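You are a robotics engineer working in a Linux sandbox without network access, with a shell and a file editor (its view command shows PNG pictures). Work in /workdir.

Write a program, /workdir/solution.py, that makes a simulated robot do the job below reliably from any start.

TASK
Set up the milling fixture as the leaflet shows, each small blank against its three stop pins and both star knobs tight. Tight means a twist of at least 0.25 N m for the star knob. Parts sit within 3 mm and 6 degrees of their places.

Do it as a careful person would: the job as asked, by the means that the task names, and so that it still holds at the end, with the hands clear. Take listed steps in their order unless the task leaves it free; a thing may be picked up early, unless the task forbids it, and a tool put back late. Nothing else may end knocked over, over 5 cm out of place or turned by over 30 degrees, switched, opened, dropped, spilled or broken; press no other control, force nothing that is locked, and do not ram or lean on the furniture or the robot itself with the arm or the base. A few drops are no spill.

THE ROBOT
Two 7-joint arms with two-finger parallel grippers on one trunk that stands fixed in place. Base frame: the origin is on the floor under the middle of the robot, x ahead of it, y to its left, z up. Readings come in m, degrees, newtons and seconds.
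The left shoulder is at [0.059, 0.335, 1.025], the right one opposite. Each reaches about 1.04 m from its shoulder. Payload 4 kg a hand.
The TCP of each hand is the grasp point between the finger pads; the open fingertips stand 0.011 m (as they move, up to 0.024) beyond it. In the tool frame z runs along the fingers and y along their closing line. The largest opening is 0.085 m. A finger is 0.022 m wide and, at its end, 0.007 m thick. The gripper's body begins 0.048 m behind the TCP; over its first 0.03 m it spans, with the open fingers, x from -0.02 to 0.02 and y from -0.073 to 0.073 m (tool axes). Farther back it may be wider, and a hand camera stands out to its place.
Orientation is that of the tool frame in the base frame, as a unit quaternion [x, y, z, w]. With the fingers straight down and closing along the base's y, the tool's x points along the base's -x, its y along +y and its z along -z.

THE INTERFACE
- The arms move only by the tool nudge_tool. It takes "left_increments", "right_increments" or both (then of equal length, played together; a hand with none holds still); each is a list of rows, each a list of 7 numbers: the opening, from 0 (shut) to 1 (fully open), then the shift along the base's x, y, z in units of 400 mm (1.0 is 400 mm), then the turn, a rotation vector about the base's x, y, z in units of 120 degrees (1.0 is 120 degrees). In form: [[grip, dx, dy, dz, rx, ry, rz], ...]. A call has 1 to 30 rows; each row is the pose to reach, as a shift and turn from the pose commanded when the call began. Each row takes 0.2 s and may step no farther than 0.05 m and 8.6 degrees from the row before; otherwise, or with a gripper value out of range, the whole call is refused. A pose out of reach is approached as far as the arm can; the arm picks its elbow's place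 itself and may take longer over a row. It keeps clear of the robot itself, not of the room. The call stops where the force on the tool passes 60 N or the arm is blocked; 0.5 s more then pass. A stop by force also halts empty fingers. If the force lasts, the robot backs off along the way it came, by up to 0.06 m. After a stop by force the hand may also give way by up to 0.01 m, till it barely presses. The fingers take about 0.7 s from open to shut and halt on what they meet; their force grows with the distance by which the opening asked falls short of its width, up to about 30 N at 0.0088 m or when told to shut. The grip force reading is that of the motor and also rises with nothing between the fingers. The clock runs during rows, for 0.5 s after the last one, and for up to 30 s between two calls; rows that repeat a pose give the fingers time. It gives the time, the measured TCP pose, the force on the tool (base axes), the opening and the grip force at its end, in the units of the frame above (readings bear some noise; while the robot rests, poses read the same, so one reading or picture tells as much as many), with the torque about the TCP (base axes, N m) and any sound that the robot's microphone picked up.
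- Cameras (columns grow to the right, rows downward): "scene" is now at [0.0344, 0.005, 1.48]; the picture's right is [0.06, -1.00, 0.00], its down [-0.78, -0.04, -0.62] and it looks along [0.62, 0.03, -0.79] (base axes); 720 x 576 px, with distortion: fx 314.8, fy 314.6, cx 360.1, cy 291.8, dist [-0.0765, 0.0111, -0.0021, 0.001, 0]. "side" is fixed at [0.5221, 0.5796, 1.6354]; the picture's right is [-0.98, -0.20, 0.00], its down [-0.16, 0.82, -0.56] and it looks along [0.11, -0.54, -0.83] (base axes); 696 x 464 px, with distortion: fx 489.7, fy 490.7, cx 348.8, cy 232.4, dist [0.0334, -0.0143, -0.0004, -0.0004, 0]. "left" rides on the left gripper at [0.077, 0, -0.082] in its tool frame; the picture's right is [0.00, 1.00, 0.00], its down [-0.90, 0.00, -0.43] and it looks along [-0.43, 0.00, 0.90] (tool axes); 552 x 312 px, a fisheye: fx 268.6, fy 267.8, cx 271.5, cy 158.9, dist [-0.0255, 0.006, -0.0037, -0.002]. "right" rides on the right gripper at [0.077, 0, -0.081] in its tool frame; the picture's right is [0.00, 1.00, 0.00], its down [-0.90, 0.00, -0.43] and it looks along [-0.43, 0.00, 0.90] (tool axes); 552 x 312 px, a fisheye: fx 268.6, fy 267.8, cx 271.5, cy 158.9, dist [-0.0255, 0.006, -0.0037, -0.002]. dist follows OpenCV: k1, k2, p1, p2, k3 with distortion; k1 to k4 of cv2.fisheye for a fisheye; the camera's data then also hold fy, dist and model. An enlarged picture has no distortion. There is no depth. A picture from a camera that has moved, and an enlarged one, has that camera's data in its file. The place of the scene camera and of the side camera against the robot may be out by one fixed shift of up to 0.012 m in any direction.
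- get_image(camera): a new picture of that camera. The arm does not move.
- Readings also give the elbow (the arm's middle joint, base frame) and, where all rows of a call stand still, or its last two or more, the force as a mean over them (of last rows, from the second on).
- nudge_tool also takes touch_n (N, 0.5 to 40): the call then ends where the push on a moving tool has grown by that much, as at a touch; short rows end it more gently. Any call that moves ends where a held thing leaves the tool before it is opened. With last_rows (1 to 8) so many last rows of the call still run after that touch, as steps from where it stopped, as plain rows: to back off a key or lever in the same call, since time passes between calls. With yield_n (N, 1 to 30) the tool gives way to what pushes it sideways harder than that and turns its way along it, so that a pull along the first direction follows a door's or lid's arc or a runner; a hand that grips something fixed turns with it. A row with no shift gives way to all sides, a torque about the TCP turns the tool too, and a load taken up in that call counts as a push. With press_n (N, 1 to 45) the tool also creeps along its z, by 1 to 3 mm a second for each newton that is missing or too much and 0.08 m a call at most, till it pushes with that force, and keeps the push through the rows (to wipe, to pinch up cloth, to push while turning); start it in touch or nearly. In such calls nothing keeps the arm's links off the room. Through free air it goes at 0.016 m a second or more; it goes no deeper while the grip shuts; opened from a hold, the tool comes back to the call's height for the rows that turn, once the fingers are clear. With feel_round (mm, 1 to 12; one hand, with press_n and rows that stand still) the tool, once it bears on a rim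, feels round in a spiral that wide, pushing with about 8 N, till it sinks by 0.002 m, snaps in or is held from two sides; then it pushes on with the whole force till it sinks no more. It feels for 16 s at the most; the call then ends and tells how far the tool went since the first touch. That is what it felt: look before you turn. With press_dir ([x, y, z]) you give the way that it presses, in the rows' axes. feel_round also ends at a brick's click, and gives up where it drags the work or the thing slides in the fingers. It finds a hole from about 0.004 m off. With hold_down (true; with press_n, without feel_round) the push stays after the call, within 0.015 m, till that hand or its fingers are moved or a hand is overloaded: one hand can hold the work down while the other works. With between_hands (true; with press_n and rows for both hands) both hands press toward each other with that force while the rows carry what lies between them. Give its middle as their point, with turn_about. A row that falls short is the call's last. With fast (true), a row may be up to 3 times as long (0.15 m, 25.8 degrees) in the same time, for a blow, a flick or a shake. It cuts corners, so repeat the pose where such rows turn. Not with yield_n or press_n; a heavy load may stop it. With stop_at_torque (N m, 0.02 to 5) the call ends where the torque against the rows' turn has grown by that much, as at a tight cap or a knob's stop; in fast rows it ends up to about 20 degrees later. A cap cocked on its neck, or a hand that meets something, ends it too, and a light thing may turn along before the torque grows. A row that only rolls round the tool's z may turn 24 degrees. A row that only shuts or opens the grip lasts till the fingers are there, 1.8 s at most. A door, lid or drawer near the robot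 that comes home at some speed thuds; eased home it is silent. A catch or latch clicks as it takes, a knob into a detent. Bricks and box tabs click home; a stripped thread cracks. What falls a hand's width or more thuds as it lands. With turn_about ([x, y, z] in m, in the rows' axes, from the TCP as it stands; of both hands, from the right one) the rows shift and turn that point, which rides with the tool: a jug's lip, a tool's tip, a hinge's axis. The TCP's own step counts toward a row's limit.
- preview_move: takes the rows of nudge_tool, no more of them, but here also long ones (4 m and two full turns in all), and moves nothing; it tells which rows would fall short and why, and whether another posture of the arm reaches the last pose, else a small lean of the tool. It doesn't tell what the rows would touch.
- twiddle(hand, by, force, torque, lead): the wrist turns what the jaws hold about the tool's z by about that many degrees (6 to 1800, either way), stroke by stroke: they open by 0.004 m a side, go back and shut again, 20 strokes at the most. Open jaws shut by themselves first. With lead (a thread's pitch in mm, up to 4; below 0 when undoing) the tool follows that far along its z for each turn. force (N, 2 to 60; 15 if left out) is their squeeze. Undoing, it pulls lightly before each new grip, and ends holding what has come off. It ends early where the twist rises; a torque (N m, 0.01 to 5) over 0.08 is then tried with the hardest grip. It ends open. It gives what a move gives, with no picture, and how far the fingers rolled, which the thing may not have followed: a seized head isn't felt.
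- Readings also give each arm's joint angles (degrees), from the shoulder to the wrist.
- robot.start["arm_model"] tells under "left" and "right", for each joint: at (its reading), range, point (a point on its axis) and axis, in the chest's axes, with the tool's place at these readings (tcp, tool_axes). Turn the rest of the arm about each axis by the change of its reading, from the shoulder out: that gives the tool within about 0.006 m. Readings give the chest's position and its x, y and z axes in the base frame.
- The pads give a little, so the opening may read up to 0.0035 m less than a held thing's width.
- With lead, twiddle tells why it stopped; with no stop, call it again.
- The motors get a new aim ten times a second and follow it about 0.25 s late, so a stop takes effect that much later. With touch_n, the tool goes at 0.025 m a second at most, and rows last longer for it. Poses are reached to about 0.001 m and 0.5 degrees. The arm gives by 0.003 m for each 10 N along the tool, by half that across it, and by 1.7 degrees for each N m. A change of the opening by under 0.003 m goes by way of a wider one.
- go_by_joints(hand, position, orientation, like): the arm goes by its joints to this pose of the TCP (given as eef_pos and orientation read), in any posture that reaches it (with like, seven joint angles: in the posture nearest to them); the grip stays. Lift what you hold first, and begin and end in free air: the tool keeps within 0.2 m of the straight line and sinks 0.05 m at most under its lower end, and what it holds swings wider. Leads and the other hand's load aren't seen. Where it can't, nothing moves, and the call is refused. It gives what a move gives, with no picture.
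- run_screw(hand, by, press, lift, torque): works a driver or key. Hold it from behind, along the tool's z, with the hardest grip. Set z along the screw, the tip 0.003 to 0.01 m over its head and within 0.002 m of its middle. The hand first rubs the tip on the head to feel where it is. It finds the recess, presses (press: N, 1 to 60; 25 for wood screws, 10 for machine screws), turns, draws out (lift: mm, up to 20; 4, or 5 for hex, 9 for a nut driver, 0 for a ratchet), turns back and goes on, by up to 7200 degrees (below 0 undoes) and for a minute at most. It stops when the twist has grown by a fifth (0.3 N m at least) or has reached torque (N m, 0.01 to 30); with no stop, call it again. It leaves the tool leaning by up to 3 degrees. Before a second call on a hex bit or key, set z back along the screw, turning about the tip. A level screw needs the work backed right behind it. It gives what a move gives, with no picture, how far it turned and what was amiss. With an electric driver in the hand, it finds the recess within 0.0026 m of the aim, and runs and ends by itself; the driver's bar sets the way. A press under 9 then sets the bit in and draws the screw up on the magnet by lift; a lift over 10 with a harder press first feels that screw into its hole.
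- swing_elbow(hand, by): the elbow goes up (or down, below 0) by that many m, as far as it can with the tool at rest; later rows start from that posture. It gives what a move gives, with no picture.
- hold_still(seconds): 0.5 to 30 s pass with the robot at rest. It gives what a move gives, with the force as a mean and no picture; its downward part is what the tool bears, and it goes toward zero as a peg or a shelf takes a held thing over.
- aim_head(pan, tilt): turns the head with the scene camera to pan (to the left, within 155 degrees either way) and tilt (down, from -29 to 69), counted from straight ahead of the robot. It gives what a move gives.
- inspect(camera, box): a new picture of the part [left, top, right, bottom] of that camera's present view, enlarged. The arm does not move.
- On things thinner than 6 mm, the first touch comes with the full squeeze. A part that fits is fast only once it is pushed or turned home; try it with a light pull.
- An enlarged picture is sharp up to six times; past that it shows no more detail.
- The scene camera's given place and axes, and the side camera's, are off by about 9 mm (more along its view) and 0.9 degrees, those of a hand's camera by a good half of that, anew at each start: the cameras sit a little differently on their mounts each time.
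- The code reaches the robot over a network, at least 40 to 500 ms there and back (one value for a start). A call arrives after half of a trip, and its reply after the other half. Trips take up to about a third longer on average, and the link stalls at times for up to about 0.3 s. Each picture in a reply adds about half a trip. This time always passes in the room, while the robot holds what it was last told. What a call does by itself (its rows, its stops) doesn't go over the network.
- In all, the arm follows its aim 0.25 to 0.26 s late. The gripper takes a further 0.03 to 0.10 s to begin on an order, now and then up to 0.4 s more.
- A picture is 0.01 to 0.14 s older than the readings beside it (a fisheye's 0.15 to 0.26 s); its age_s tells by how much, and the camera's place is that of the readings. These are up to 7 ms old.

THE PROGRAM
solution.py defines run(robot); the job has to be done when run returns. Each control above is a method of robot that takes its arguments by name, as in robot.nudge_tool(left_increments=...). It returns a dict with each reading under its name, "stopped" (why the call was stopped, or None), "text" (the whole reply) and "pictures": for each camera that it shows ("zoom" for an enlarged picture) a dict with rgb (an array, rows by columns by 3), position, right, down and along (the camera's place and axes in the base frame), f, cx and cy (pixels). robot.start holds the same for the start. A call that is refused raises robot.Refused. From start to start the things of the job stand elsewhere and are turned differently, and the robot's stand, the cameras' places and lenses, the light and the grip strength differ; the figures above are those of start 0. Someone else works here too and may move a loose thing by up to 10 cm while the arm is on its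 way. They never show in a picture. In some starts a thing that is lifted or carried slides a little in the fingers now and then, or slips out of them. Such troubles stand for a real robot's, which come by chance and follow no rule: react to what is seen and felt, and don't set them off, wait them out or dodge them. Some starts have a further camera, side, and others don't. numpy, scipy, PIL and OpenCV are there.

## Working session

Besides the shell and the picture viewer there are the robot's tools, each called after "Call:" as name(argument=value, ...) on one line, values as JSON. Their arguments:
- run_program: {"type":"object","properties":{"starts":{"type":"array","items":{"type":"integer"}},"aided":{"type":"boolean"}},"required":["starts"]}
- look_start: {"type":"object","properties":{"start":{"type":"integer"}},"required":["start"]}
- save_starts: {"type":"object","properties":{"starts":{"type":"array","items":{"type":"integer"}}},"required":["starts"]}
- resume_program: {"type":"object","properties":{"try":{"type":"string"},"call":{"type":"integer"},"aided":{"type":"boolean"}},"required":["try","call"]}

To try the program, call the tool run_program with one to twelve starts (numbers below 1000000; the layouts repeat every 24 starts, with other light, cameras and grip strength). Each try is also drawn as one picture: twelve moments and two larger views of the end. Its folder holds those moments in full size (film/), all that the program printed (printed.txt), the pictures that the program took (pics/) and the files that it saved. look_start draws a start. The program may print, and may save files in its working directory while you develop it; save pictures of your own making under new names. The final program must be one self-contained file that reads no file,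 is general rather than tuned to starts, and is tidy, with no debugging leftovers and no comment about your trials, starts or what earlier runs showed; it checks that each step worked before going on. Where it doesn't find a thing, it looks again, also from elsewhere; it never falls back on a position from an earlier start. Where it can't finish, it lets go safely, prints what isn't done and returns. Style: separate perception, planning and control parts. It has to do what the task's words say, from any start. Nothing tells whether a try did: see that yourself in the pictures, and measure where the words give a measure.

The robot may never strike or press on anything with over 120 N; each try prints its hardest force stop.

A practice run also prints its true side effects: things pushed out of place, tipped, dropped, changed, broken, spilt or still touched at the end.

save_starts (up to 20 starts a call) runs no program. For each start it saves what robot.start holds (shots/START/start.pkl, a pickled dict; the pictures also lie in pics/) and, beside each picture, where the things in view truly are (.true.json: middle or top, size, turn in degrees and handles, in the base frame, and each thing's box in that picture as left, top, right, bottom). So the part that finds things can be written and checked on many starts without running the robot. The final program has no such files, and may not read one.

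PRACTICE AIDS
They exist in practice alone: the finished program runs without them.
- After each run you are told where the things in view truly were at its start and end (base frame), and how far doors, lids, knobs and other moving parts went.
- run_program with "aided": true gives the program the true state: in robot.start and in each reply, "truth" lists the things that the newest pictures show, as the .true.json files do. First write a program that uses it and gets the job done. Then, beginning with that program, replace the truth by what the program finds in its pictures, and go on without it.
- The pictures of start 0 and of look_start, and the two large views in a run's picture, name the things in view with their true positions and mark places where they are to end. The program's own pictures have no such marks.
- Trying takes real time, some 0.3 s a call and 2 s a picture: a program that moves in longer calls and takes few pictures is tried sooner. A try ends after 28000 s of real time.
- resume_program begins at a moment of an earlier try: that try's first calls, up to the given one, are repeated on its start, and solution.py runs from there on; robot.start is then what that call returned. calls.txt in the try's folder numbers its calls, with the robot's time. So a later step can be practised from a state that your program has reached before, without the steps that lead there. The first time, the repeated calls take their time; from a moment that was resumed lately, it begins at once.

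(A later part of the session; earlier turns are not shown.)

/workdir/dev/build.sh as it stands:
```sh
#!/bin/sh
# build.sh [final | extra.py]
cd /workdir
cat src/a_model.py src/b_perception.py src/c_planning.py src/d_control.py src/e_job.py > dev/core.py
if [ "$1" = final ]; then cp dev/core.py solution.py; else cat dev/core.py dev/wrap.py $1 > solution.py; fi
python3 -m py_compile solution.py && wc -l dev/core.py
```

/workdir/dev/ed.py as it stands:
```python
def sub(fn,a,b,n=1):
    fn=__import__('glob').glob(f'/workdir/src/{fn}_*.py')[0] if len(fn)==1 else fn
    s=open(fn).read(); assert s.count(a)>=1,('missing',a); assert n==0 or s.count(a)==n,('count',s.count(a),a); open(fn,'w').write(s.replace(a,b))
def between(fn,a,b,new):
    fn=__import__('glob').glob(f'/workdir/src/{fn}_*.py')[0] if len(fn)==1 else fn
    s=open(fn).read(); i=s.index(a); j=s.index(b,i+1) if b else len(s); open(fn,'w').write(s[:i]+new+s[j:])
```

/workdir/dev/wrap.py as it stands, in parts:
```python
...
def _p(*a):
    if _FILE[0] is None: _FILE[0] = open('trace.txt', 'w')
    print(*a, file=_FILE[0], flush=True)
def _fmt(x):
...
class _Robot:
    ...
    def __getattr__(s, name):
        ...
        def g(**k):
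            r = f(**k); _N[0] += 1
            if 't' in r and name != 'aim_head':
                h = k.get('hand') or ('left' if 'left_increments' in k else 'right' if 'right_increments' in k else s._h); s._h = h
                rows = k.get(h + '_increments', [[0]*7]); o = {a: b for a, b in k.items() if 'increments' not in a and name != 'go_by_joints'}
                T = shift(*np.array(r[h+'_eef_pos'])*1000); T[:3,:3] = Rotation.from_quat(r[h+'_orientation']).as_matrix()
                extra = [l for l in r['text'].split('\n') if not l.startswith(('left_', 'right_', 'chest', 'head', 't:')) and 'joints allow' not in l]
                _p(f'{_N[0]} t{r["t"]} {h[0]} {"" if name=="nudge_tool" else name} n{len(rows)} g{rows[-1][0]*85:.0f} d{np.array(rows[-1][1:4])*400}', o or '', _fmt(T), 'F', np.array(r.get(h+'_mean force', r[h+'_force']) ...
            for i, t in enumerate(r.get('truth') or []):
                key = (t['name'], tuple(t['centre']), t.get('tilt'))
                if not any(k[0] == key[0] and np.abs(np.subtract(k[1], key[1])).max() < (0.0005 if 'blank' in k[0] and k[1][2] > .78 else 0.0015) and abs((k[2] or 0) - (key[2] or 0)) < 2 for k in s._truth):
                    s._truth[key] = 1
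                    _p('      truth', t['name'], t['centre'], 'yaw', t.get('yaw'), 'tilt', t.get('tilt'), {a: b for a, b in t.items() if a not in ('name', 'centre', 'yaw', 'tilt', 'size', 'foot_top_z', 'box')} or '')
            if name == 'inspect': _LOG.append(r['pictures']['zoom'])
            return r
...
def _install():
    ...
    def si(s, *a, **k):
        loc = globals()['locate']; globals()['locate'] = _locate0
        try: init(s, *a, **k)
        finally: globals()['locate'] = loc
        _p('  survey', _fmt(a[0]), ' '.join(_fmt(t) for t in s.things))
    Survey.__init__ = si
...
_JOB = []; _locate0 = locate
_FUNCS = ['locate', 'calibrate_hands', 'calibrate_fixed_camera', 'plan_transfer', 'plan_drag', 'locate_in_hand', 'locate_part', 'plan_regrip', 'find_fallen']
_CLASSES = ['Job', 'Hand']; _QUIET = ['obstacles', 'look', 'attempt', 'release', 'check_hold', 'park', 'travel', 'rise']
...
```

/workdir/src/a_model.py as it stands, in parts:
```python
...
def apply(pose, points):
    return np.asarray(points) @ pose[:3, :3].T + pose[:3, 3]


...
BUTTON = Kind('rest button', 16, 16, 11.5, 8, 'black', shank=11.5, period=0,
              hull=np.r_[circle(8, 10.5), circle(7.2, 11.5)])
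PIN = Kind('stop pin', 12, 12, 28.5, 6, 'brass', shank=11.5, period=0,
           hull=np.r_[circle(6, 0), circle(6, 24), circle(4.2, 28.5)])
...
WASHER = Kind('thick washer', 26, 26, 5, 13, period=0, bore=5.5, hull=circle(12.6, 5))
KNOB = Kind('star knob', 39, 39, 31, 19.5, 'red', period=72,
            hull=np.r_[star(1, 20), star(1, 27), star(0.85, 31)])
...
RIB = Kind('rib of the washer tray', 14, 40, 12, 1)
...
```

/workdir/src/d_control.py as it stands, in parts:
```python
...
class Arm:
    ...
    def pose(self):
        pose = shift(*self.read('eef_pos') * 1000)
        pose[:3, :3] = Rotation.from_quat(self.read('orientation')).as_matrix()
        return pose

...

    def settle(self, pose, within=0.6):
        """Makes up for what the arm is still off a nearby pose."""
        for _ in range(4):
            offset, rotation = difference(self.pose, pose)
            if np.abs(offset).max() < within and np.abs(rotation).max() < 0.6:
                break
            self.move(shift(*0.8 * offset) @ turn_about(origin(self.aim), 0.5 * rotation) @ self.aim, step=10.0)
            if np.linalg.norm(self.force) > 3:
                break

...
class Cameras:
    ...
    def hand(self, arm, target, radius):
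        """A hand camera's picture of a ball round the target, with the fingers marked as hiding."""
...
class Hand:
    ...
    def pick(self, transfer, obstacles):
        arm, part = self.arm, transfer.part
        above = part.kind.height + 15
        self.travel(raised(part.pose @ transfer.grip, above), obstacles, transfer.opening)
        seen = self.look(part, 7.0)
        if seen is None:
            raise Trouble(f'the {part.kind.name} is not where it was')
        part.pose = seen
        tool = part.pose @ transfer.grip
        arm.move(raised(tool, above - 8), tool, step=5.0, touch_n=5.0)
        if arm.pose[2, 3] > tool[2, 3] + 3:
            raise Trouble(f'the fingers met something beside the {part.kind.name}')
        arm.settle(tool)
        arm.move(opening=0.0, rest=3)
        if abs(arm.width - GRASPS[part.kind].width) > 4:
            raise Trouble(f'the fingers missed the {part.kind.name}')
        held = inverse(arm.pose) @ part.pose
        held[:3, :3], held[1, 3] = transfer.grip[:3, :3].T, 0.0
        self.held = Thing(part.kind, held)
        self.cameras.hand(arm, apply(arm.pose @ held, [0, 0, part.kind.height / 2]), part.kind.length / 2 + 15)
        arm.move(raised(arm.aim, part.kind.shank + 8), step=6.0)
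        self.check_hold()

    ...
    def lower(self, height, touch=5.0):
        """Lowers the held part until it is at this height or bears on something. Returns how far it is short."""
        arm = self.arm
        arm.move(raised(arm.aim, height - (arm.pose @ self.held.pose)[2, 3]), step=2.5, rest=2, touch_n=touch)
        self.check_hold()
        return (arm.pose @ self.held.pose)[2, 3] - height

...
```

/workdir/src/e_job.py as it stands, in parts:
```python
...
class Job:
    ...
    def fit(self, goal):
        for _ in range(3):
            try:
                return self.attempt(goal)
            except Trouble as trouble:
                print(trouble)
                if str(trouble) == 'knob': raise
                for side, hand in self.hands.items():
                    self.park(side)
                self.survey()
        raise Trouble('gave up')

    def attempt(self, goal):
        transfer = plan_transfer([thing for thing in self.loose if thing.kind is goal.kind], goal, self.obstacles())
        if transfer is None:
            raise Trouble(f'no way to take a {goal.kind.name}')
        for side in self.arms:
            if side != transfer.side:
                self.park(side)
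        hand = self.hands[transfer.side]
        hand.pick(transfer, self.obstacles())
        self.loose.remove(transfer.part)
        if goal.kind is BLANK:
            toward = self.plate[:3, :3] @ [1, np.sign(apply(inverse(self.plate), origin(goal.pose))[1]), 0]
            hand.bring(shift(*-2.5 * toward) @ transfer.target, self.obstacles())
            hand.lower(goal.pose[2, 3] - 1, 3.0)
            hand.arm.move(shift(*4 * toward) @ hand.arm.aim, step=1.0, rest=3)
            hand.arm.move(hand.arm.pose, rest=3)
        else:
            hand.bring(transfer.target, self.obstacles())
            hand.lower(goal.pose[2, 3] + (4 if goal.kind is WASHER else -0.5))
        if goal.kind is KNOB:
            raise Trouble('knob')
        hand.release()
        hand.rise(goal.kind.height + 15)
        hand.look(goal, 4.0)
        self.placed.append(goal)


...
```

```bash
cd /workdir && sed -n '104,117p;163,176p;205,232p' runs/010_start4/trace.txt | cut -c1-330
```

```text
  = locate_in_hand view26 <720.6 -14.3 815.0 h14.9 t22.0> rest button<-7.5 0.0 27.3 h-76.0 t22.0> -> (<-0.1 -0.0 0.4 h0.0 t0.0>, 0.85) 0.0s
75 t137.1 l  n3 g0 d[-0.2 -0.1 -7. ] {'touch_n': 4.0} <719.9 -14.6 807.1 h14.9 t22.0> F [-0.3 -0.3  0. ] T [0.02, 0.0, -0.02] w15.4/32   
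      truth rest button [0.723, -0.014, 0.779] yaw -90.0 tilt 0 
76 t138.2 l  n2 g0 d[-0.3 -0.4  0.6]  <718.9 -14.7 808.2 h14.9 t22.0> F [ 0.1  0.  -0.6] T [0.01, 0.0, -0.02] w15.4/32   
77 t139.2 l  n2 g0 d[ 0.5 -0.3 -0.2]  <718.7 -15.5 807.6 h15.0 t22.0> F [ 0.4  0.5 -1.2] T [-0.01, -0.01, 0.01] w15.4/32   
78 t140.3 l  n2 g0 d[0.7 0.3 0.2]  <720.1 -15.2 807.5 h14.9 t22.0> F [ 0.4 -0.5 -0.6] T [0.01, 0.02, -0.04] w15.4/32   
>> lower 764.82
79 t142.1 l  n8 g0 d[  0.    0.  -14.6] {'touch_n': 5.0} <720.2 -15.1 801.6 h14.9 t21.9> F [-0.3 -0.4  0.2] T [0.03, 0.06, 0.0] w15.4/32  STOP stopped in row 5 (left hand): the force on the tool changed by as much as was asked; the commanded pose now lies on the row's line, as far along as the tool got ["stopped in row 5 (left h
      truth rest button [0.724, -0.014, 0.773] yaw -90.0 tilt 0 
  = lower  764.82 -> 8.70 0.0s
80 t143.6 l  n3 g22 d[0. 0. 0.]  <720.3 -15.1 801.8 h14.8 t22.0> F [0.2 0.2 0.1] T [-0.04, 0.03, 0.0] w22.8/0   
      truth rest button [0.723, -0.014, 0.765] yaw -88.0 tilt 0 
81 t145.2 l  n5 g22 d[ 0.   0.  26.5]  <718.7 -16.2 829.4 h14.9 t22.0> F [ 0.1 -0.1  0.1] T [-0.01, 0.0, 0.0] w22.8/0   
  = locate view27 rest button<722.7 -14.3 765.3 h-0.1 t0.0> 4.00 6.00 -> (<722.6 -14.2 765.3 h-0.1 t0.0>, 0.90) 0.0s
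  = locate_in_hand view34 <751.5 84.4 816.4 h-29.8 t22.3> rest button<-7.0 0.0 27.1 h-76.0 t22.0> -> (<-0.4 0.2 -0.1 h0.0 t0.1>, 0.96) 0.0s
110 t188.5 l  n3 g0 d[ 0.  -0.4 -7.3] {'touch_n': 4.0} <751.6 83.3 807.4 h-29.8 t22.3> F [ 0.   0.  -0.1] T [0.0, -0.01, -0.02] w15.9/32   
      truth rest button [0.756, 0.081, 0.78] yaw -135.0 tilt 1 
111 t189.5 l  n2 g0 d[-0.  -1.4  0.2]  <751.9 82.3 807.2 h-30.4 t21.6> F [ 0.4  0.6 -0.1] T [0.01, -0.01, 0.0] w15.9/32   
112 t190.6 l  n2 g0 d[-0.3 -0.6  0.3]  <751.2 81.1 807.0 h-30.3 t22.3> F [ 0.5 -0.2 -0.8] T [0.02, -0.02, -0.04] w15.9/32   
      truth rest button [0.755, 0.079, 0.779] yaw -135.0 tilt 1 
>> lower 764.82
113 t192.5 l  n8 g0 d[  0.    0.  -14.4] {'touch_n': 5.0} <750.9 81.8 800.2 h-30.3 t22.2> F [ 0.1  1.6 -0.8] T [0.01, -0.01, 0.03] w15.9/32  STOP stopped in row 6 (left hand): the force on the tool changed by as much as was asked; the commanded pose now lies on the row's line, as far along as the tool got ["stopped in row 6 (lef
      truth rest button [0.755, 0.08, 0.772] yaw -135.0 tilt 1 
  = lower  764.82 -> 7.62 0.0s
114 t193.9 l  n3 g23 d[0. 0. 0.]  <750.6 80.9 801.0 h-30.3 t22.2> F [ 0.3  0.2 -0.1] T [0.04, -0.01, 0.01] w23.0/0   
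      truth rest button [0.755, 0.08, 0.765] yaw -130.0 tilt 0 
115 t195.6 l  n5 g23 d[ 0.   0.  26.5]  <749.6 80.6 826.9 h-30.3 t22.2> F [-0.  -0.3  0.3] T [0.05, 0.02, 0.01] w23.0/0   
  = locate view35 rest button<754.8 79.7 765.3 h-0.1 t0.0> 4.00 6.00 -> (<754.4 79.9 765.3 h-0.1 t0.0>, 0.89) 0.0s
## snapshot 134 5
>> fit rest button<688.8 79.7 765.3 h-0.1 t0.0>
  = plan_transfer () rest button<688.8 79.7 765.3 h-0.1 t0.0> [32] -> None 0.1s
135 t224.7 l  n15 g23 d[-218.5  354.5  181.1]  <497.6 448.8 1000.6 h14.7 t14.9> F [-0.1  0.6  0.3] T [0.01, -0.02, 0.04] w23.3/0 q [-13, 12, 1, 103, 0, 49, 1]  
>> survey
  survey (view40, view41) rack<594.1 290.0 740.3 h74.4 t0.0> rack<582.3 -202.9 740.3 h86.8 t0.0> stop pin<602.6 -250.1 758.6 h86.8 t0.0> stop pin<556.7 -247.5 758.6 h86.8 t0.0> stop pin<605.2 -204.2 758.6 h86.8 t0.0> stop pin<559.3 -201.6 758.6 h86.8 t0.0> stop pin<607.8 -158.3 758.6 h86.8 t0.0> stop pin<561.9 -155.7 758.6 h86.8
  = plan_transfer () rest button<688.8 79.7 765.3 h-0.1 t0.0> [32] -> None 0.1s
>> survey
  survey (view42, view43) rack<594.1 289.9 740.3 h74.4 t0.0> rack<582.3 -203.0 740.3 h86.8 t0.0> stop pin<602.6 -250.2 758.6 h86.8 t0.0> stop pin<556.7 -247.6 758.6 h86.8 t0.0> stop pin<605.2 -204.3 758.6 h86.8 t0.0> stop pin<559.3 -201.7 758.6 h86.8 t0.0> stop pin<607.8 -158.3 758.6 h86.8 t0.0> stop pin<561.9 -155.8 758.6 h86.8
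  = plan_transfer () rest button<688.8 79.7 765.3 h-0.1 t0.0> [32] -> None 0.1s
>> survey
  survey (view44, view45) rack<594.1 289.9 740.3 h74.5 t0.0> rack<582.3 -203.0 740.3 h86.8 t0.0> stop pin<602.7 -250.2 758.6 h86.8 t0.0> stop pin<556.7 -247.6 758.6 h86.8 t0.0> stop pin<605.2 -204.2 758.6 h86.8 t0.0> stop pin<559.3 -201.7 758.6 h86.8 t0.0> stop pin<607.8 -158.3 758.6 h86.8 t0.0> stop pin<561.9 -155.7 758.6 h86.8
!! fit Trouble gave up
Traceback (most recent call last):
  File "solution.py", line 1195, in run
    try: globals().get('_main', _run0)(_Robot(robot))
         ~~~~~~~~~~~~~~~~~~~~~~~~~~~~~^^^^^^^^^^^^^^^
  File "solution.py", line 1086, in run
    job.fit(goal)
    ~~~~~~~^^^^^^
  File "solution.py", line 1171, in ft
    return fit(s, *a)
  File "solution.py", line 1115, in g
    try: r = f(*a, **k)
             ~^^^^^^^^^
  File "solution.py", line 1051, in fit
    raise Trouble('gave up')
<run_path>.Trouble: gave up
```

```bash
cd /workdir && sed -n '43,66p' runs/010_start4/trace.txt | grep -v survey | cut -c1-420; sed -n 111p runs/010_start4/trace.txt | cut -c290-
```

```text
>> fit rest button<754.7 -0.3 765.3 h-0.1 t0.0>
  = plan_transfer [6] rest button<754.7 -0.3 765.3 h-0.1 t0.0> [33] -> Transfer('right', rest button<604.7 241.0 758.6 h74.6 t0.0>, <-3.5 0.9 28.1 h-15.0 t22.0>, 31, <754.7 -0.3 765.3 h44.9 t0.0>, 1.28) 0.3s
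>> pick Transfer('right', rest button<604.7 241.0 758.6 h74.6 t0.0>, <-3.5 0.9 28.1 h-15.0 t22.0>, 31, <754.7 -0.3 765.3 h44.9 t0.0>, 1.28) [33]
35 t72.9 r  n23 g31 d[ 102.9  688.2 -186.7]  <603.0 236.3 813.0 h59.3 t22.0> F [ 0.2  0.7 -0.1] T [-0.01, 0.02, 0.0] w30.9/0 q [34, 66, -28, 45, 25, 50, 4]  
  = locate view16 rest button<604.7 241.0 758.6 h74.6 t0.0> 7.00 6.00 -> (<602.8 239.7 758.6 h74.6 t0.0>, 1.00) 0.0s
37 t75.3 r  n7 g31 d[ -1.9  -1.1 -26.5] {'touch_n': 5.0} <600.5 237.4 787.3 h59.3 t22.0> F [-0.1 -0.2  0.2] T [-0.03, -0.01, -0.01] w30.9/0   
38 t76.4 r  n2 g31 d[ 0.4 -0.7 -0.5]  <601.7 236.5 786.4 h59.4 t22.0> F [0.  0.4 0.7] T [0.0, -0.01, -0.01] w30.9/0   
39 t77.5 r  n2 g31 d[-0.6  0.   0.2]  <601.7 236.6 786.5 h59.4 t22.0> F [-0.4 -0.7 -0.1] T [-0.01, -0.02, 0.0] w30.9/0   
40 t78.6 r  n2 g31 d[-0.6 -0.1  0.2]  <600.5 236.6 786.5 h60.1 t22.2> F [-0.4 -0.1 -0.4] T [0.02, 0.0, 0.01] w30.9/0   
41 t80.2 r  n3 g0 d[0. 0. 0.]  <600.5 236.6 786.8 h60.2 t22.3> F [-0.  -0.2  0.5] T [0.01, 0.02, 0.01] w15.4/32   
43 t82.2 r  n5 g0 d[ 0.   0.  19.5]  <600.7 236.2 806.9 h60.2 t22.3> F [-0.6 -1.1 -0.5] T [0.0, 0.0, -0.02] w15.4/32   
      truth rest button [0.603, 0.241, 0.779] yaw -106.0 tilt 1 
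>> bring <754.7 -0.3 765.3 h44.9 t0.0> [32]
44 t84.3 r  n15 g0 d[ 151.  -238.4    8.7]  <658.6 145.3 876.8 h48.6 t22.1> F [ 1.9 -1.2 -0.4] T [0.15, 0.12, 0.09] w0.0/25 q [27, 59, -26, 50, 24, 52, 0] STOP stopped in row 7 (right hand): the held thing left the tool; the commanded pose is now the measured one ['stopped in row 7 (right hand): the held thing left the tool; the commanded pose is now the measured one']
      truth rest button [0.632, 0.181, 0.748] yaw 172.0 tilt 90 
!! bring Slipped a part slipped out of the fingers
45 t89.0 r  n20 g0 d[-158.6 -595.3  123.2]  <497.1 -448.4 1001.0 h-14.5 t14.9> F [-0.2 -0.5  0.1] T [-0.02, 0.01, -0.02] w0.0/26 q [-25, 12, -11, 102, 3, 49, -2]  
  = plan_transfer [5] rest button<754.7 -0.3 765.3 h-0.1 t0.0> [32] -> Transfer('left', rest button<629.1 329.6 758.6 h74.5 t0.0>, <-1.6 6.1 28.0 h-75.0 t29.0>, 31, <754.7 -0.3 765.3 h89.9 t0.0>, 1.33) 0.2s
>> pick Transfer('left', rest button<629.1 329.6 758.6 h74.5 t0.0>, <-1.6 6.1 28.0 h-75.0 t29.0>, 31, <754.7 -0.3 765.3 h89.9 t0.0>, 1.33) [32]
48 t96.1 l  n10 g31 d[ 123.1 -120.4 -186.5]  <624.7 331.2 813.3 h-0.2 t29.0> F [ 0.4 -0.3 -0.3] T [-0.02, 0.03, -0.01] w31.2/0   
  = locate view20 rest button<629.1 329.6 758.6 h74.5 t0.0> 7.00 6.00 -> (<627.4 329.1 758.6 h74.5 t0.0>, 1.00) 0.0s
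50 t98.5 l  n7 g31 d[ -2.   -0.7 -26.5] {'touch_n': 5.0} <620.8 329.3 787.0 h-0.2 t29.0> F [-0.1  0.   0. ] T [0.0, 0.0, 0.0] w31.2/0   
s the tool got ["stopped in row 5 (left hand): the force on the tool changed by as much as was asked; the commanded pose now lies on the row's line, as far along as the tool got"]
```

```bash
cd /workdir/dev && python3 - <<'E'
from ed import *
sub('e','''            hand.lower(goal.pose[2, 3] + (4 if goal.kind is WASHER else -0.5))
''','''            for touch in (6.0, 10.0, 12.0):
                if hand.lower(goal.pose[2, 3] + (4 if goal.kind is WASHER else -0.3), touch) < 1.5 or goal.kind is KNOB:
                    break
''')
sub('d',"def settle(self, pose, within=0.6):","def settle(self, pose, within=0.7):")
sub('d',"for _ in range(4):\n            offset","for _ in range(3):\n            offset")
sub('d',"np.abs(rotation).max() < 0.6:","np.abs(rotation).max() < 1.0:")
sub('d',"""        self.cameras.hand(arm, apply(arm.pose @ held, [0, 0, part.kind.height / 2]), part.kind.length / 2 + 15)
""","")
sub('wrap.py',"('STOP ' + r['stopped']) if r['stopped'] else '', extra or '')","('STOP ' + r['stopped'].split(': ', 1)[-1].replace('the force on the tool changed by as much as was asked', 'touch').split('; the commanded')[0]) if r['stopped'] else '', [l for l in extra if l != r['stopped']] or '')")
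sub('wrap.py',"_p('  survey', _fmt(a[0]), ' '.join(_fmt(t) for t in s.things))","_p('  survey', _fmt(a[0]), ' '.join(_fmt(t) for t in s.things if t.kind not in (PIN, BUTTON, RIB)), sum(t.kind is BUTTON for t in s.things), sum(t.kind is PIN for t in s.things))")
sub('wrap.py',"'plan_transfer', ","")
E
./build.sh
```

```text
1087 dev/core.py
```

Call:
run_program(starts=[0,1,3,5,8,9], aided=true)

```text
start 0: the program ran to its end; ended at 57 s after 31 calls; force stops 0; side effects: none; picture: runs/011_start0/film.png
truly, at the start (base frame, m): rest button middle [0.57, 0.342, 0.759], turned -76.0 degrees; rest button middle [0.581, 0.297, 0.759], turned -76.0 degrees; rest button middle [0.592, 0.253, 0.759], turned -76.0 degrees; rest button middle [0.614, 0.353, 0.759], turned -76.0 degrees; rest button middle [0.625, 0.308, 0.759], turned -76.0 degrees; rest button middle [0.636, 0.264, 0.759], turned -76.0 degrees; stop pin middle [0.548, -0.147, 0.767], turned -81.0 degrees; stop pin middle [0.555, -0.193, 0.767], turned -81.0 degrees; stop pin middle [0.563, -0.238, 0.767], turned -81.0 degrees; stop pin middle [0.594, -0.14, 0.767], turned -81.0 degrees; stop pin middle [0.601, -0.185, 0.767], turned -81.0 degrees; stop pin middle [0.608, -0.231, 0.767], turned -81.0 degrees; small blank middle [0.802, 0.229, 0.75], turned -87.0 degrees; bridge clamp middle [0.843, 0.314, 0.747], turned 28.0 degrees; thick washer middle [0.569, 0.07, 0.754], turned -105.0 degrees; small blank middle [0.742, -0.128, 0.75], turned -92.0 degrees
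truly, at the end (base frame, m): rest button middle [0.57, 0.342, 0.759], turned -76.0 degrees; rest button middle [0.581, 0.297, 0.759], turned -76.0 degrees; rest button middle [0.592, 0.253, 0.759], turned -76.0 degrees; rest button middle [0.614, 0.353, 0.759], turned -76.0 degrees; rest button middle [0.625, 0.308, 0.759], turned -76.0 degrees; rest button middle [0.636, 0.264, 0.759], turned -76.0 degrees; stop pin middle [0.548, -0.147, 0.767], turned -81.0 degrees; stop pin middle [0.555, -0.193, 0.767], turned -81.0 degrees; stop pin middle [0.563, -0.238, 0.767], turned -81.0 degrees; stop pin middle [0.594, -0.14, 0.767], turned -81.0 degrees; stop pin middle [0.601, -0.185, 0.767], turned -81.0 degrees; stop pin middle [0.608, -0.231, 0.767], turned -81.0 degrees; small blank middle [0.802, 0.229, 0.75], turned -87.0 degrees; bridge clamp middle [0.843, 0.314, 0.747], turned 28.0 degrees; thick washer middle [0.569, 0.07, 0.754], turned -105.0 degrees; small blank middle [0.742, -0.128, 0.75], turned -92.0 degrees
Traceback (most recent call last):
  File "solution.py", line 1196, in run
    try: globals().get('_main', _run0)(_Robot(robot))
         ~~~~~~~~~~~~~~~~~~~~~~~~~~~~~^^^^^^^^^^^^^^^
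  File "solution.py", line 1084, in run
    job.measure_plate()
    ~~~~~~~~~~~~~~~~~^^
  File "solution.py", line 1116, in g
    try: r = f(*a, **k)
             ~^^^^^^^^^
  File "solution.py", line 1030, in measure_plate
    rings, pixels = find_rings(view, find_plate(view, plate[:2, 3] - 140, plate[:2, 3] + 140, plate[2, 3]))
                    ~~~~~~~~~~^^^^^^^^^^^^^^^^^^^^^^^^^^^^^^^^^^^^^^^^^^^^^^^^^^^^^^^^^^^^^^^^^^^^^^^^^^^^^
  File "solution.py", line 1163, in fr2
    try: return fr(*a)
                ~~^^^^
  File "solution.py", line 469, in find_rings
    pose, support = locate(view, Thing(flat, plate @ shift(*ring)), 4.0)
                                             ~~~~~~^~~~~~~~~~~~~~
ValueError: matmul: Input operand 0 does not have enough dimensions (has 0, gufunc core with signature (n?,k),(k,m?)->(n?,m?) requires 1)
real 48s cpu 3s

start 1: the program ran to its end; ended at 520 s after 312 calls; force stops 0; side effects: fx knob1 is still touched; picture: runs/011_start1/film.png
truly, at the start (base frame, m): rest button middle [0.583, 0.357, 0.759], turned -94.0 degrees; rest button middle [0.579, 0.311, 0.759], turned -94.0 degrees; rest button middle [0.576, 0.265, 0.759], turned -94.0 degrees; rest button middle [0.629, 0.353, 0.759], turned -94.0 degrees; rest button middle [0.625, 0.308, 0.759], turned -94.0 degrees; rest button middle [0.622, 0.262, 0.759], turned -94.0 degrees; stop pin middle [0.562, -0.176, 0.767], turned -80.0 degrees; stop pin middle [0.57, -0.221, 0.767], turned -80.0 degrees; stop pin middle [0.578, -0.267, 0.767], turned -80.0 degrees; stop pin middle [0.607, -0.168, 0.767], turned -80.0 degrees; stop pin middle [0.615, -0.213, 0.767], turned -80.0 degrees; stop pin middle [0.624, -0.259, 0.767], turned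 -80.0 degrees; small blank middle [0.726, 0.21, 0.75], turned -88.0 degrees; bridge clamp middle [0.753, 0.302, 0.747], turned 25.0 degrees; thick washer middle [0.568, 0.083, 0.754], turned -102.0 degrees; small blank middle [0.73, -0.174, 0.75], turned -96.0 degrees
truly, at the end (base frame, m): rest button middle [0.689, 0.08, 0.765], turned -105.0 degrees; rest button middle [0.723, -0.014, 0.765], turned -75.0 degrees; rest button middle [0.755, 0.08, 0.764], turned -120.0 degrees; rest button middle [0.723, 0.094, 0.765], turned -120.0 degrees; rest button middle [0.755, 0.0, 0.764], turned -75.0 degrees; rest button middle [0.689, 0.0, 0.765], turned -75.0 degrees; stop pin middle [0.689, -0.033, 0.773], turned -30.0 degrees; stop pin middle [0.782, -0.004, 0.773], turned -60.0 degrees; stop pin middle [0.759, -0.033, 0.773], turned -76.0 degrees; stop pin middle [0.759, 0.113, 0.773], turned -43.0 degrees; stop pin middle [0.782, 0.084, 0.774], turned -47.0 degrees; stop pin middle [0.689, 0.113, 0.773], turned -43.0 degrees; small blank middle [0.727, -0.005, 0.786], turned -90.0 degrees; bridge clamp middle [0.756, 0.04, 0.803], turned -90.0 degrees; thick washer middle [0.757, 0.04, 0.812], turned -120.0 degrees; small blank middle [0.727, 0.085, 0.786], turned -90.0 degrees
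the small blank is not where it was
knob
Traceback (most recent call last):
  File "solution.py", line 1196, in run
    try: globals().get('_main', _run0)(_Robot(robot))
         ~~~~~~~~~~~~~~~~~~~~~~~~~~~~~^^^^^^^^^^^^^^^
  File "solution.py", line 1087, in run
    job.fit(goal)
    ~~~~~~~^^^^^^
  File "solution.py", line 1172, in ft
    return fit(s, *a)
  File "solution.py", line 1116, in g
    try: r = f(*a, **k)
             ~^^^^^^^^^
  File "solution.py", line 1043, in fit
    return self.attempt(goal)
           ~~~~~~~~~~~~^^^^^^
  File "solution.py", line 1074, in attempt
    raise Trouble('knob')
<run_path>.Trouble: knob
real 366s cpu 19s

start 3: the program ran to its end; ended at 123 s after 66 calls; force stops 0; side effects: none; picture: runs/011_start3/film.png
truly, at the start (base frame, m): rest button middle [0.572, 0.35, 0.759], turned -78.0 degrees; rest button middle [0.581, 0.305, 0.759], turned -78.0 degrees; rest button middle [0.591, 0.26, 0.759], turned -78.0 degrees; rest button middle [0.617, 0.359, 0.759], turned -78.0 degrees; rest button middle [0.627, 0.314, 0.759], turned -78.0 degrees; rest button middle [0.636, 0.269, 0.759], turned -78.0 degrees; stop pin middle [0.545, -0.161, 0.767], turned -86.0 degrees; stop pin middle [0.549, -0.206, 0.767], turned -86.0 degrees; stop pin middle [0.552, -0.252, 0.767], turned -86.0 degrees; stop pin middle [0.591, -0.157, 0.767], turned -86.0 degrees; stop pin middle [0.594, -0.203, 0.767], turned -86.0 degrees; stop pin middle [0.598, -0.249, 0.767], turned -86.0 degrees; small blank middle [0.773, 0.219, 0.75], turned -108.0 degrees; bridge clamp middle [0.796, 0.354, 0.747], turned -11.0 degrees; thick washer middle [0.609, 0.07, 0.754], turned -97.0 degrees; small blank middle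 [0.798, -0.132, 0.75], turned -99.0 degrees
truly, at the end (base frame, m): rest button middle [0.571, 0.351, 0.759], turned -79.0 degrees; rest button middle [0.755, 0.0, 0.765], turned -61.0 degrees; rest button middle [0.589, 0.261, 0.759], turned -79.0 degrees; rest button middle [0.616, 0.36, 0.759], turned -79.0 degrees; rest button middle [0.723, -0.014, 0.765], turned -61.0 degrees; rest button middle [0.689, 0.0, 0.765], turned -56.0 degrees; stop pin middle [0.545, -0.161, 0.767], turned -86.0 degrees; stop pin middle [0.549, -0.206, 0.767], turned -86.0 degrees; stop pin middle [0.552, -0.252, 0.767], turned -86.0 degrees; stop pin middle [0.591, -0.157, 0.767], turned -86.0 degrees; stop pin middle [0.594, -0.203, 0.767], turned -86.0 degrees; stop pin middle [0.598, -0.249, 0.767], turned -86.0 degrees; small blank middle [0.773, 0.219, 0.75], turned -108.0 degrees; bridge clamp middle [0.796, 0.354, 0.747], turned -11.0 degrees; thick washer middle [0.609, 0.07, 0.754], turned -97.0 degrees; small blank middle [0.798, -0.132, 0.75], turned -99.0 degrees
a part slipped out of the fingers
Traceback (most recent call last):
  File "solution.py", line 1043, in fit
    return self.attempt(goal)
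           ~~~~~~~~~~~~^^^^^^
  File "solution.py", line 1069, in attempt
    hand.bring(transfer.target, self.obstacles())
    ~~~~~~~~~~^^^^^^^^^^^^^^^^^^^^^^^^^^^^^^^^^^^
  File "solution.py", line 1116, in g
    try: r = f(*a, **k)
             ~^^^^^^^^^
  File "solution.py", line 956, in bring
    self.travel(over @ inverse(self.held.pose), obstacles)
    ~~~~~~~~~~~^^^^^^^^^^^^^^^^^^^^^^^^^^^^^^^^^^^^^^^^^^^
  File "solution.py", line 914, in travel
    self.check_hold()
    ~~~~~~~~~~~~~~~^^
  File "solution.py", line 921, in check_hold
    raise Slipped('a part slipped out of the fingers')
<run_path>.Slipped: a part slipped out of the fingers

During handling of the above exception, another exception occurred:

Traceback (most recent call last):
  File "solution.py", line 1196, in run
    try: globals().get('_main', _run0)(_Robot(robot))
         ~~~~~~~~~~~~~~~~~~~~~~~~~~~~~^^^^^^^^^^^^^^^
  File "solution.py", line 1087, in run
    job.fit(goal)
    ~~~~~~~^^^^^^
  File "solution.py", line 1172, in ft
    return fit(s, *a)
  File "solution.py", line 1116, in g
    try: r = f(*a, **k)
             ~^^^^^^^^^
  File "solution.py", line 1048, in fit
    self.park(side)
    ~~~~~~~~~^^^^^^
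  File "solution.py", line 998, in park
    self.hands[side].travel(PARKED[side], self.obstacles())
    ~~~~~~~~~~~~~~~~~~~~~~~^^^^^^^^^^^^^^^^^^^^^^^^^^^^^^^^
  File "solution.py", line 916, in travel
    raise Trouble(f'the {arm.side} hand was stopped on its way')
<run_path>.Trouble: the left hand was stopped on its way
real 96s cpu 8s

start 5: the program ran to its end; ended at 456 s after 280 calls; force stops 0; side effects: fx knob1 is still touched; picture: runs/011_start5/film.png
truly, at the start (base frame, m): rest button middle [0.583, 0.333, 0.759], turned -103.0 degrees; rest button middle [0.573, 0.288, 0.759], turned -103.0 degrees; rest button middle [0.563, 0.244, 0.759], turned -103.0 degrees; rest button middle [0.628, 0.323, 0.759], turned -103.0 degrees; rest button middle [0.618, 0.278, 0.759], turned -103.0 degrees; rest button middle [0.608, 0.234, 0.759], turned -103.0 degrees; stop pin middle [0.643, -0.128, 0.767], turned -92.0 degrees; stop pin middle [0.642, -0.174, 0.767], turned -92.0 degrees; stop pin middle [0.64, -0.22, 0.767], turned -92.0 degrees; stop pin middle [0.689, -0.13, 0.767], turned -92.0 degrees; stop pin middle [0.688, -0.176, 0.767], turned -92.0 degrees; stop pin middle [0.686, -0.222, 0.767], turned -92.0 degrees; small blank middle [0.862, 0.225, 0.75], turned -119.0 degrees; bridge clamp middle [0.721, 0.282, 0.747], turned 35.0 degrees; thick washer middle [0.57, 0.054, 0.754], turned -69.0 degrees; small blank middle [0.859, -0.148, 0.75], turned -118.0 degrees
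truly, at the end (base frame, m): rest button middle [0.689, 0.0, 0.765], turned -90.0 degrees; rest button middle [0.689, 0.08, 0.765], turned -106.0 degrees; rest button middle [0.723, -0.014, 0.765], turned -76.0 degrees; rest button middle [0.755, 0.08, 0.765], turned -135.0 degrees; rest button middle [0.723, 0.094, 0.765], turned -120.0 degrees; rest button middle [0.755, 0.0, 0.765], turned -137.0 degrees; stop pin middle [0.782, 0.084, 0.773], turned -60.0 degrees; stop pin middle [0.759, -0.033, 0.773], turned -89.0 degrees; stop pin middle [0.781, -0.004, 0.773], turned -75.0 degrees; stop pin middle [0.759, 0.112, 0.773], turned -46.0 degrees; stop pin middle [0.689, 0.112, 0.773], turned -59.0 degrees; stop pin middle [0.689, -0.033, 0.773], turned -45.0 degrees; small blank middle [0.726, 0.084, 0.786], turned -90.0 degrees; bridge clamp middle [0.756, 0.04, 0.803], turned -90.0 degrees; thick washer middle [0.693, 0.041, 0.812], turned -60.0 degrees; small blank middle [0.725, -0.005, 0.786], turned -90.0 degrees
knob
Traceback (most recent call last):
  File "solution.py", line 1196, in run
    try: globals().get('_main', _run0)(_Robot(robot))
         ~~~~~~~~~~~~~~~~~~~~~~~~~~~~~^^^^^^^^^^^^^^^
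  File "solution.py", line 1087, in run
    job.fit(goal)
    ~~~~~~~^^^^^^
  File "solution.py", line 1172, in ft
    return fit(s, *a)
  File "solution.py", line 1116, in g
    try: r = f(*a, **k)
             ~^^^^^^^^^
  File "solution.py", line 1043, in fit
    return self.attempt(goal)
           ~~~~~~~~~~~~^^^^^^
  File "solution.py", line 1074, in attempt
    raise Trouble('knob')
<run_path>.Trouble: knob
real 346s cpu 14s

start 8: the program ran to its end; ended at 591 s after 308 calls; force stops 0; side effects: fx knob1 is still touched; picture: runs/011_start8/film.png
truly, at the start (base frame, m): rest button middle [0.592, 0.301, 0.759], turned -74.0 degrees; rest button middle [0.605, 0.256, 0.759], turned -74.0 degrees; rest button middle [0.618, 0.212, 0.759], turned -74.0 degrees; rest button middle [0.637, 0.313, 0.759], turned -74.0 degrees; rest button middle [0.649, 0.269, 0.759], turned -74.0 degrees; rest button middle [0.662, 0.225, 0.759], turned -74.0 degrees; stop pin middle [0.565, -0.168, 0.767], turned -74.0 degrees; stop pin middle [0.578, -0.212, 0.767], turned -74.0 degrees; stop pin middle [0.591, -0.256, 0.767], turned -74.0 degrees; stop pin middle [0.609, -0.155, 0.767], turned -74.0 degrees; stop pin middle [0.622, -0.199, 0.767], turned -74.0 degrees; stop pin middle [0.636, -0.243, 0.767], turned -74.0 degrees; small blank middle [0.762, 0.237, 0.75], turned -92.0 degrees; bridge clamp middle [0.76, 0.34, 0.747], turned -31.0 degrees; thick washer middle [0.57, 0.044, 0.754], turned -90.0 degrees; small blank middle [0.787, -0.151, 0.75], turned -110.0 degrees
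truly, at the end (base frame, m): rest button middle [0.755, 0.08, 0.764], turned -106.0 degrees; rest button middle [0.723, 0.094, 0.765], turned -90.0 degrees; rest button middle [0.755, 0.0, 0.764], turned -105.0 degrees; rest button middle [0.689, 0.0, 0.765], turned -60.0 degrees; rest button middle [0.689, 0.08, 0.765], turned -91.0 degrees; rest button middle [0.723, -0.014, 0.764], turned -105.0 degrees; stop pin middle [0.759, 0.113, 0.773], turned -45.0 degrees; stop pin middle [0.782, -0.004, 0.773], turned -59.0 degrees; stop pin middle [0.759, -0.033, 0.773], turned -60.0 degrees; stop pin middle [0.782, 0.084, 0.773], turned -45.0 degrees; stop pin middle [0.689, 0.113, 0.773], turned -45.0 degrees; stop pin middle [0.689, -0.033, 0.773], turned -15.0 degrees; small blank middle [0.726, 0.085, 0.786], turned -90.0 degrees; bridge clamp middle [0.758, 0.041, 0.803], turned -90.0 degrees; thick washer middle [0.757, 0.04, 0.812], turned -120.0 degrees; small blank middle [0.727, -0.005, 0.786], turned -90.0 degrees
knob
Traceback (most recent call last):
  File "solution.py", line 1196, in run
    try: globals().get('_main', _run0)(_Robot(robot))
         ~~~~~~~~~~~~~~~~~~~~~~~~~~~~~^^^^^^^^^^^^^^^
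  File "solution.py", line 1087, in run
    job.fit(goal)
    ~~~~~~~^^^^^^
  File "solution.py", line 1172, in ft
    return fit(s, *a)
  File "solution.py", line 1116, in g
    try: r = f(*a, **k)
             ~^^^^^^^^^
  File "solution.py", line 1043, in fit
    return self.attempt(goal)
           ~~~~~~~~~~~~^^^^^^
  File "solution.py", line 1074, in attempt
    raise Trouble('knob')
<run_path>.Trouble: knob
real 406s cpu 15s

start 9: the program ran to its end; ended at 511 s after 281 calls; force stops 0; side effects: fx knob1 is still touched; picture: runs/011_start9/film.png
truly, at the start (base frame, m): rest button middle [0.554, 0.316, 0.759], turned -86.0 degrees; rest button middle [0.557, 0.27, 0.759], turned -86.0 degrees; rest button middle [0.56, 0.224, 0.759], turned -86.0 degrees; rest button middle [0.6, 0.319, 0.759], turned -86.0 degrees; rest button middle [0.603, 0.273, 0.759], turned -86.0 degrees; rest button middle [0.606, 0.228, 0.759], turned -86.0 degrees; stop pin middle [0.602, -0.202, 0.767], turned -66.0 degrees; stop pin middle [0.62, -0.244, 0.767], turned -66.0 degrees; stop pin middle [0.639, -0.287, 0.767], turned -66.0 degrees; stop pin middle [0.644, -0.184, 0.767], turned -66.0 degrees; stop pin middle [0.663, -0.226, 0.767], turned -66.0 degrees; stop pin middle [0.681, -0.268, 0.767], turned -66.0 degrees; small blank middle [0.754, 0.222, 0.75], turned -115.0 degrees; bridge clamp middle [0.715, 0.347, 0.747], turned 2.0 degrees; thick washer middle [0.609, 0.057, 0.754], turned -81.0 degrees; small blank middle [0.842, -0.167, 0.75], turned -98.0 degrees
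truly, at the end (base frame, m): rest button middle [0.689, 0.08, 0.765], turned -105.0 degrees; rest button middle [0.689, 0.0, 0.765], turned -60.0 degrees; rest button middle [0.755, 0.0, 0.764], turned -119.0 degrees; rest button middle [0.723, 0.094, 0.765], turned -120.0 degrees; rest button middle [0.755, 0.08, 0.765], turned -106.0 degrees; rest button middle [0.723, -0.014, 0.764], turned -119.0 degrees; stop pin middle [0.689, -0.033, 0.774], turned -12.0 degrees; stop pin middle [0.782, 0.084, 0.773], turned -32.0 degrees; stop pin middle [0.759, -0.033, 0.773], turned -59.0 degrees; stop pin middle [0.759, 0.112, 0.773], turned -30.0 degrees; stop pin middle [0.689, 0.112, 0.773], turned -31.0 degrees; stop pin middle [0.781, -0.004, 0.773], turned -46.0 degrees; small blank middle [0.727, 0.083, 0.786], turned -90.0 degrees; bridge clamp middle [0.757, 0.039, 0.803], turned -90.0 degrees; thick washer middle [0.694, 0.04, 0.812], turned -119.0 degrees; small blank middle [0.725, -0.006, 0.786], turned -90.0 degrees
knob
Traceback (most recent call last):
  File "solution.py", line 1196, in run
    try: globals().get('_main', _run0)(_Robot(robot))
         ~~~~~~~~~~~~~~~~~~~~~~~~~~~~~^^^^^^^^^^^^^^^
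  File "solution.py", line 1087, in run
    job.fit(goal)
    ~~~~~~~^^^^^^
  File "solution.py", line 1172, in ft
    return fit(s, *a)
  File "solution.py", line 1116, in g
    try: r = f(*a, **k)
             ~^^^^^^^^^
  File "solution.py", line 1043, in fit
    return self.attempt(goal)
           ~~~~~~~~~~~~^^^^^^
  File "solution.py", line 1074, in attempt
    raise Trouble('knob')
<run_path>.Trouble: knob
real 358s cpu 15s
```

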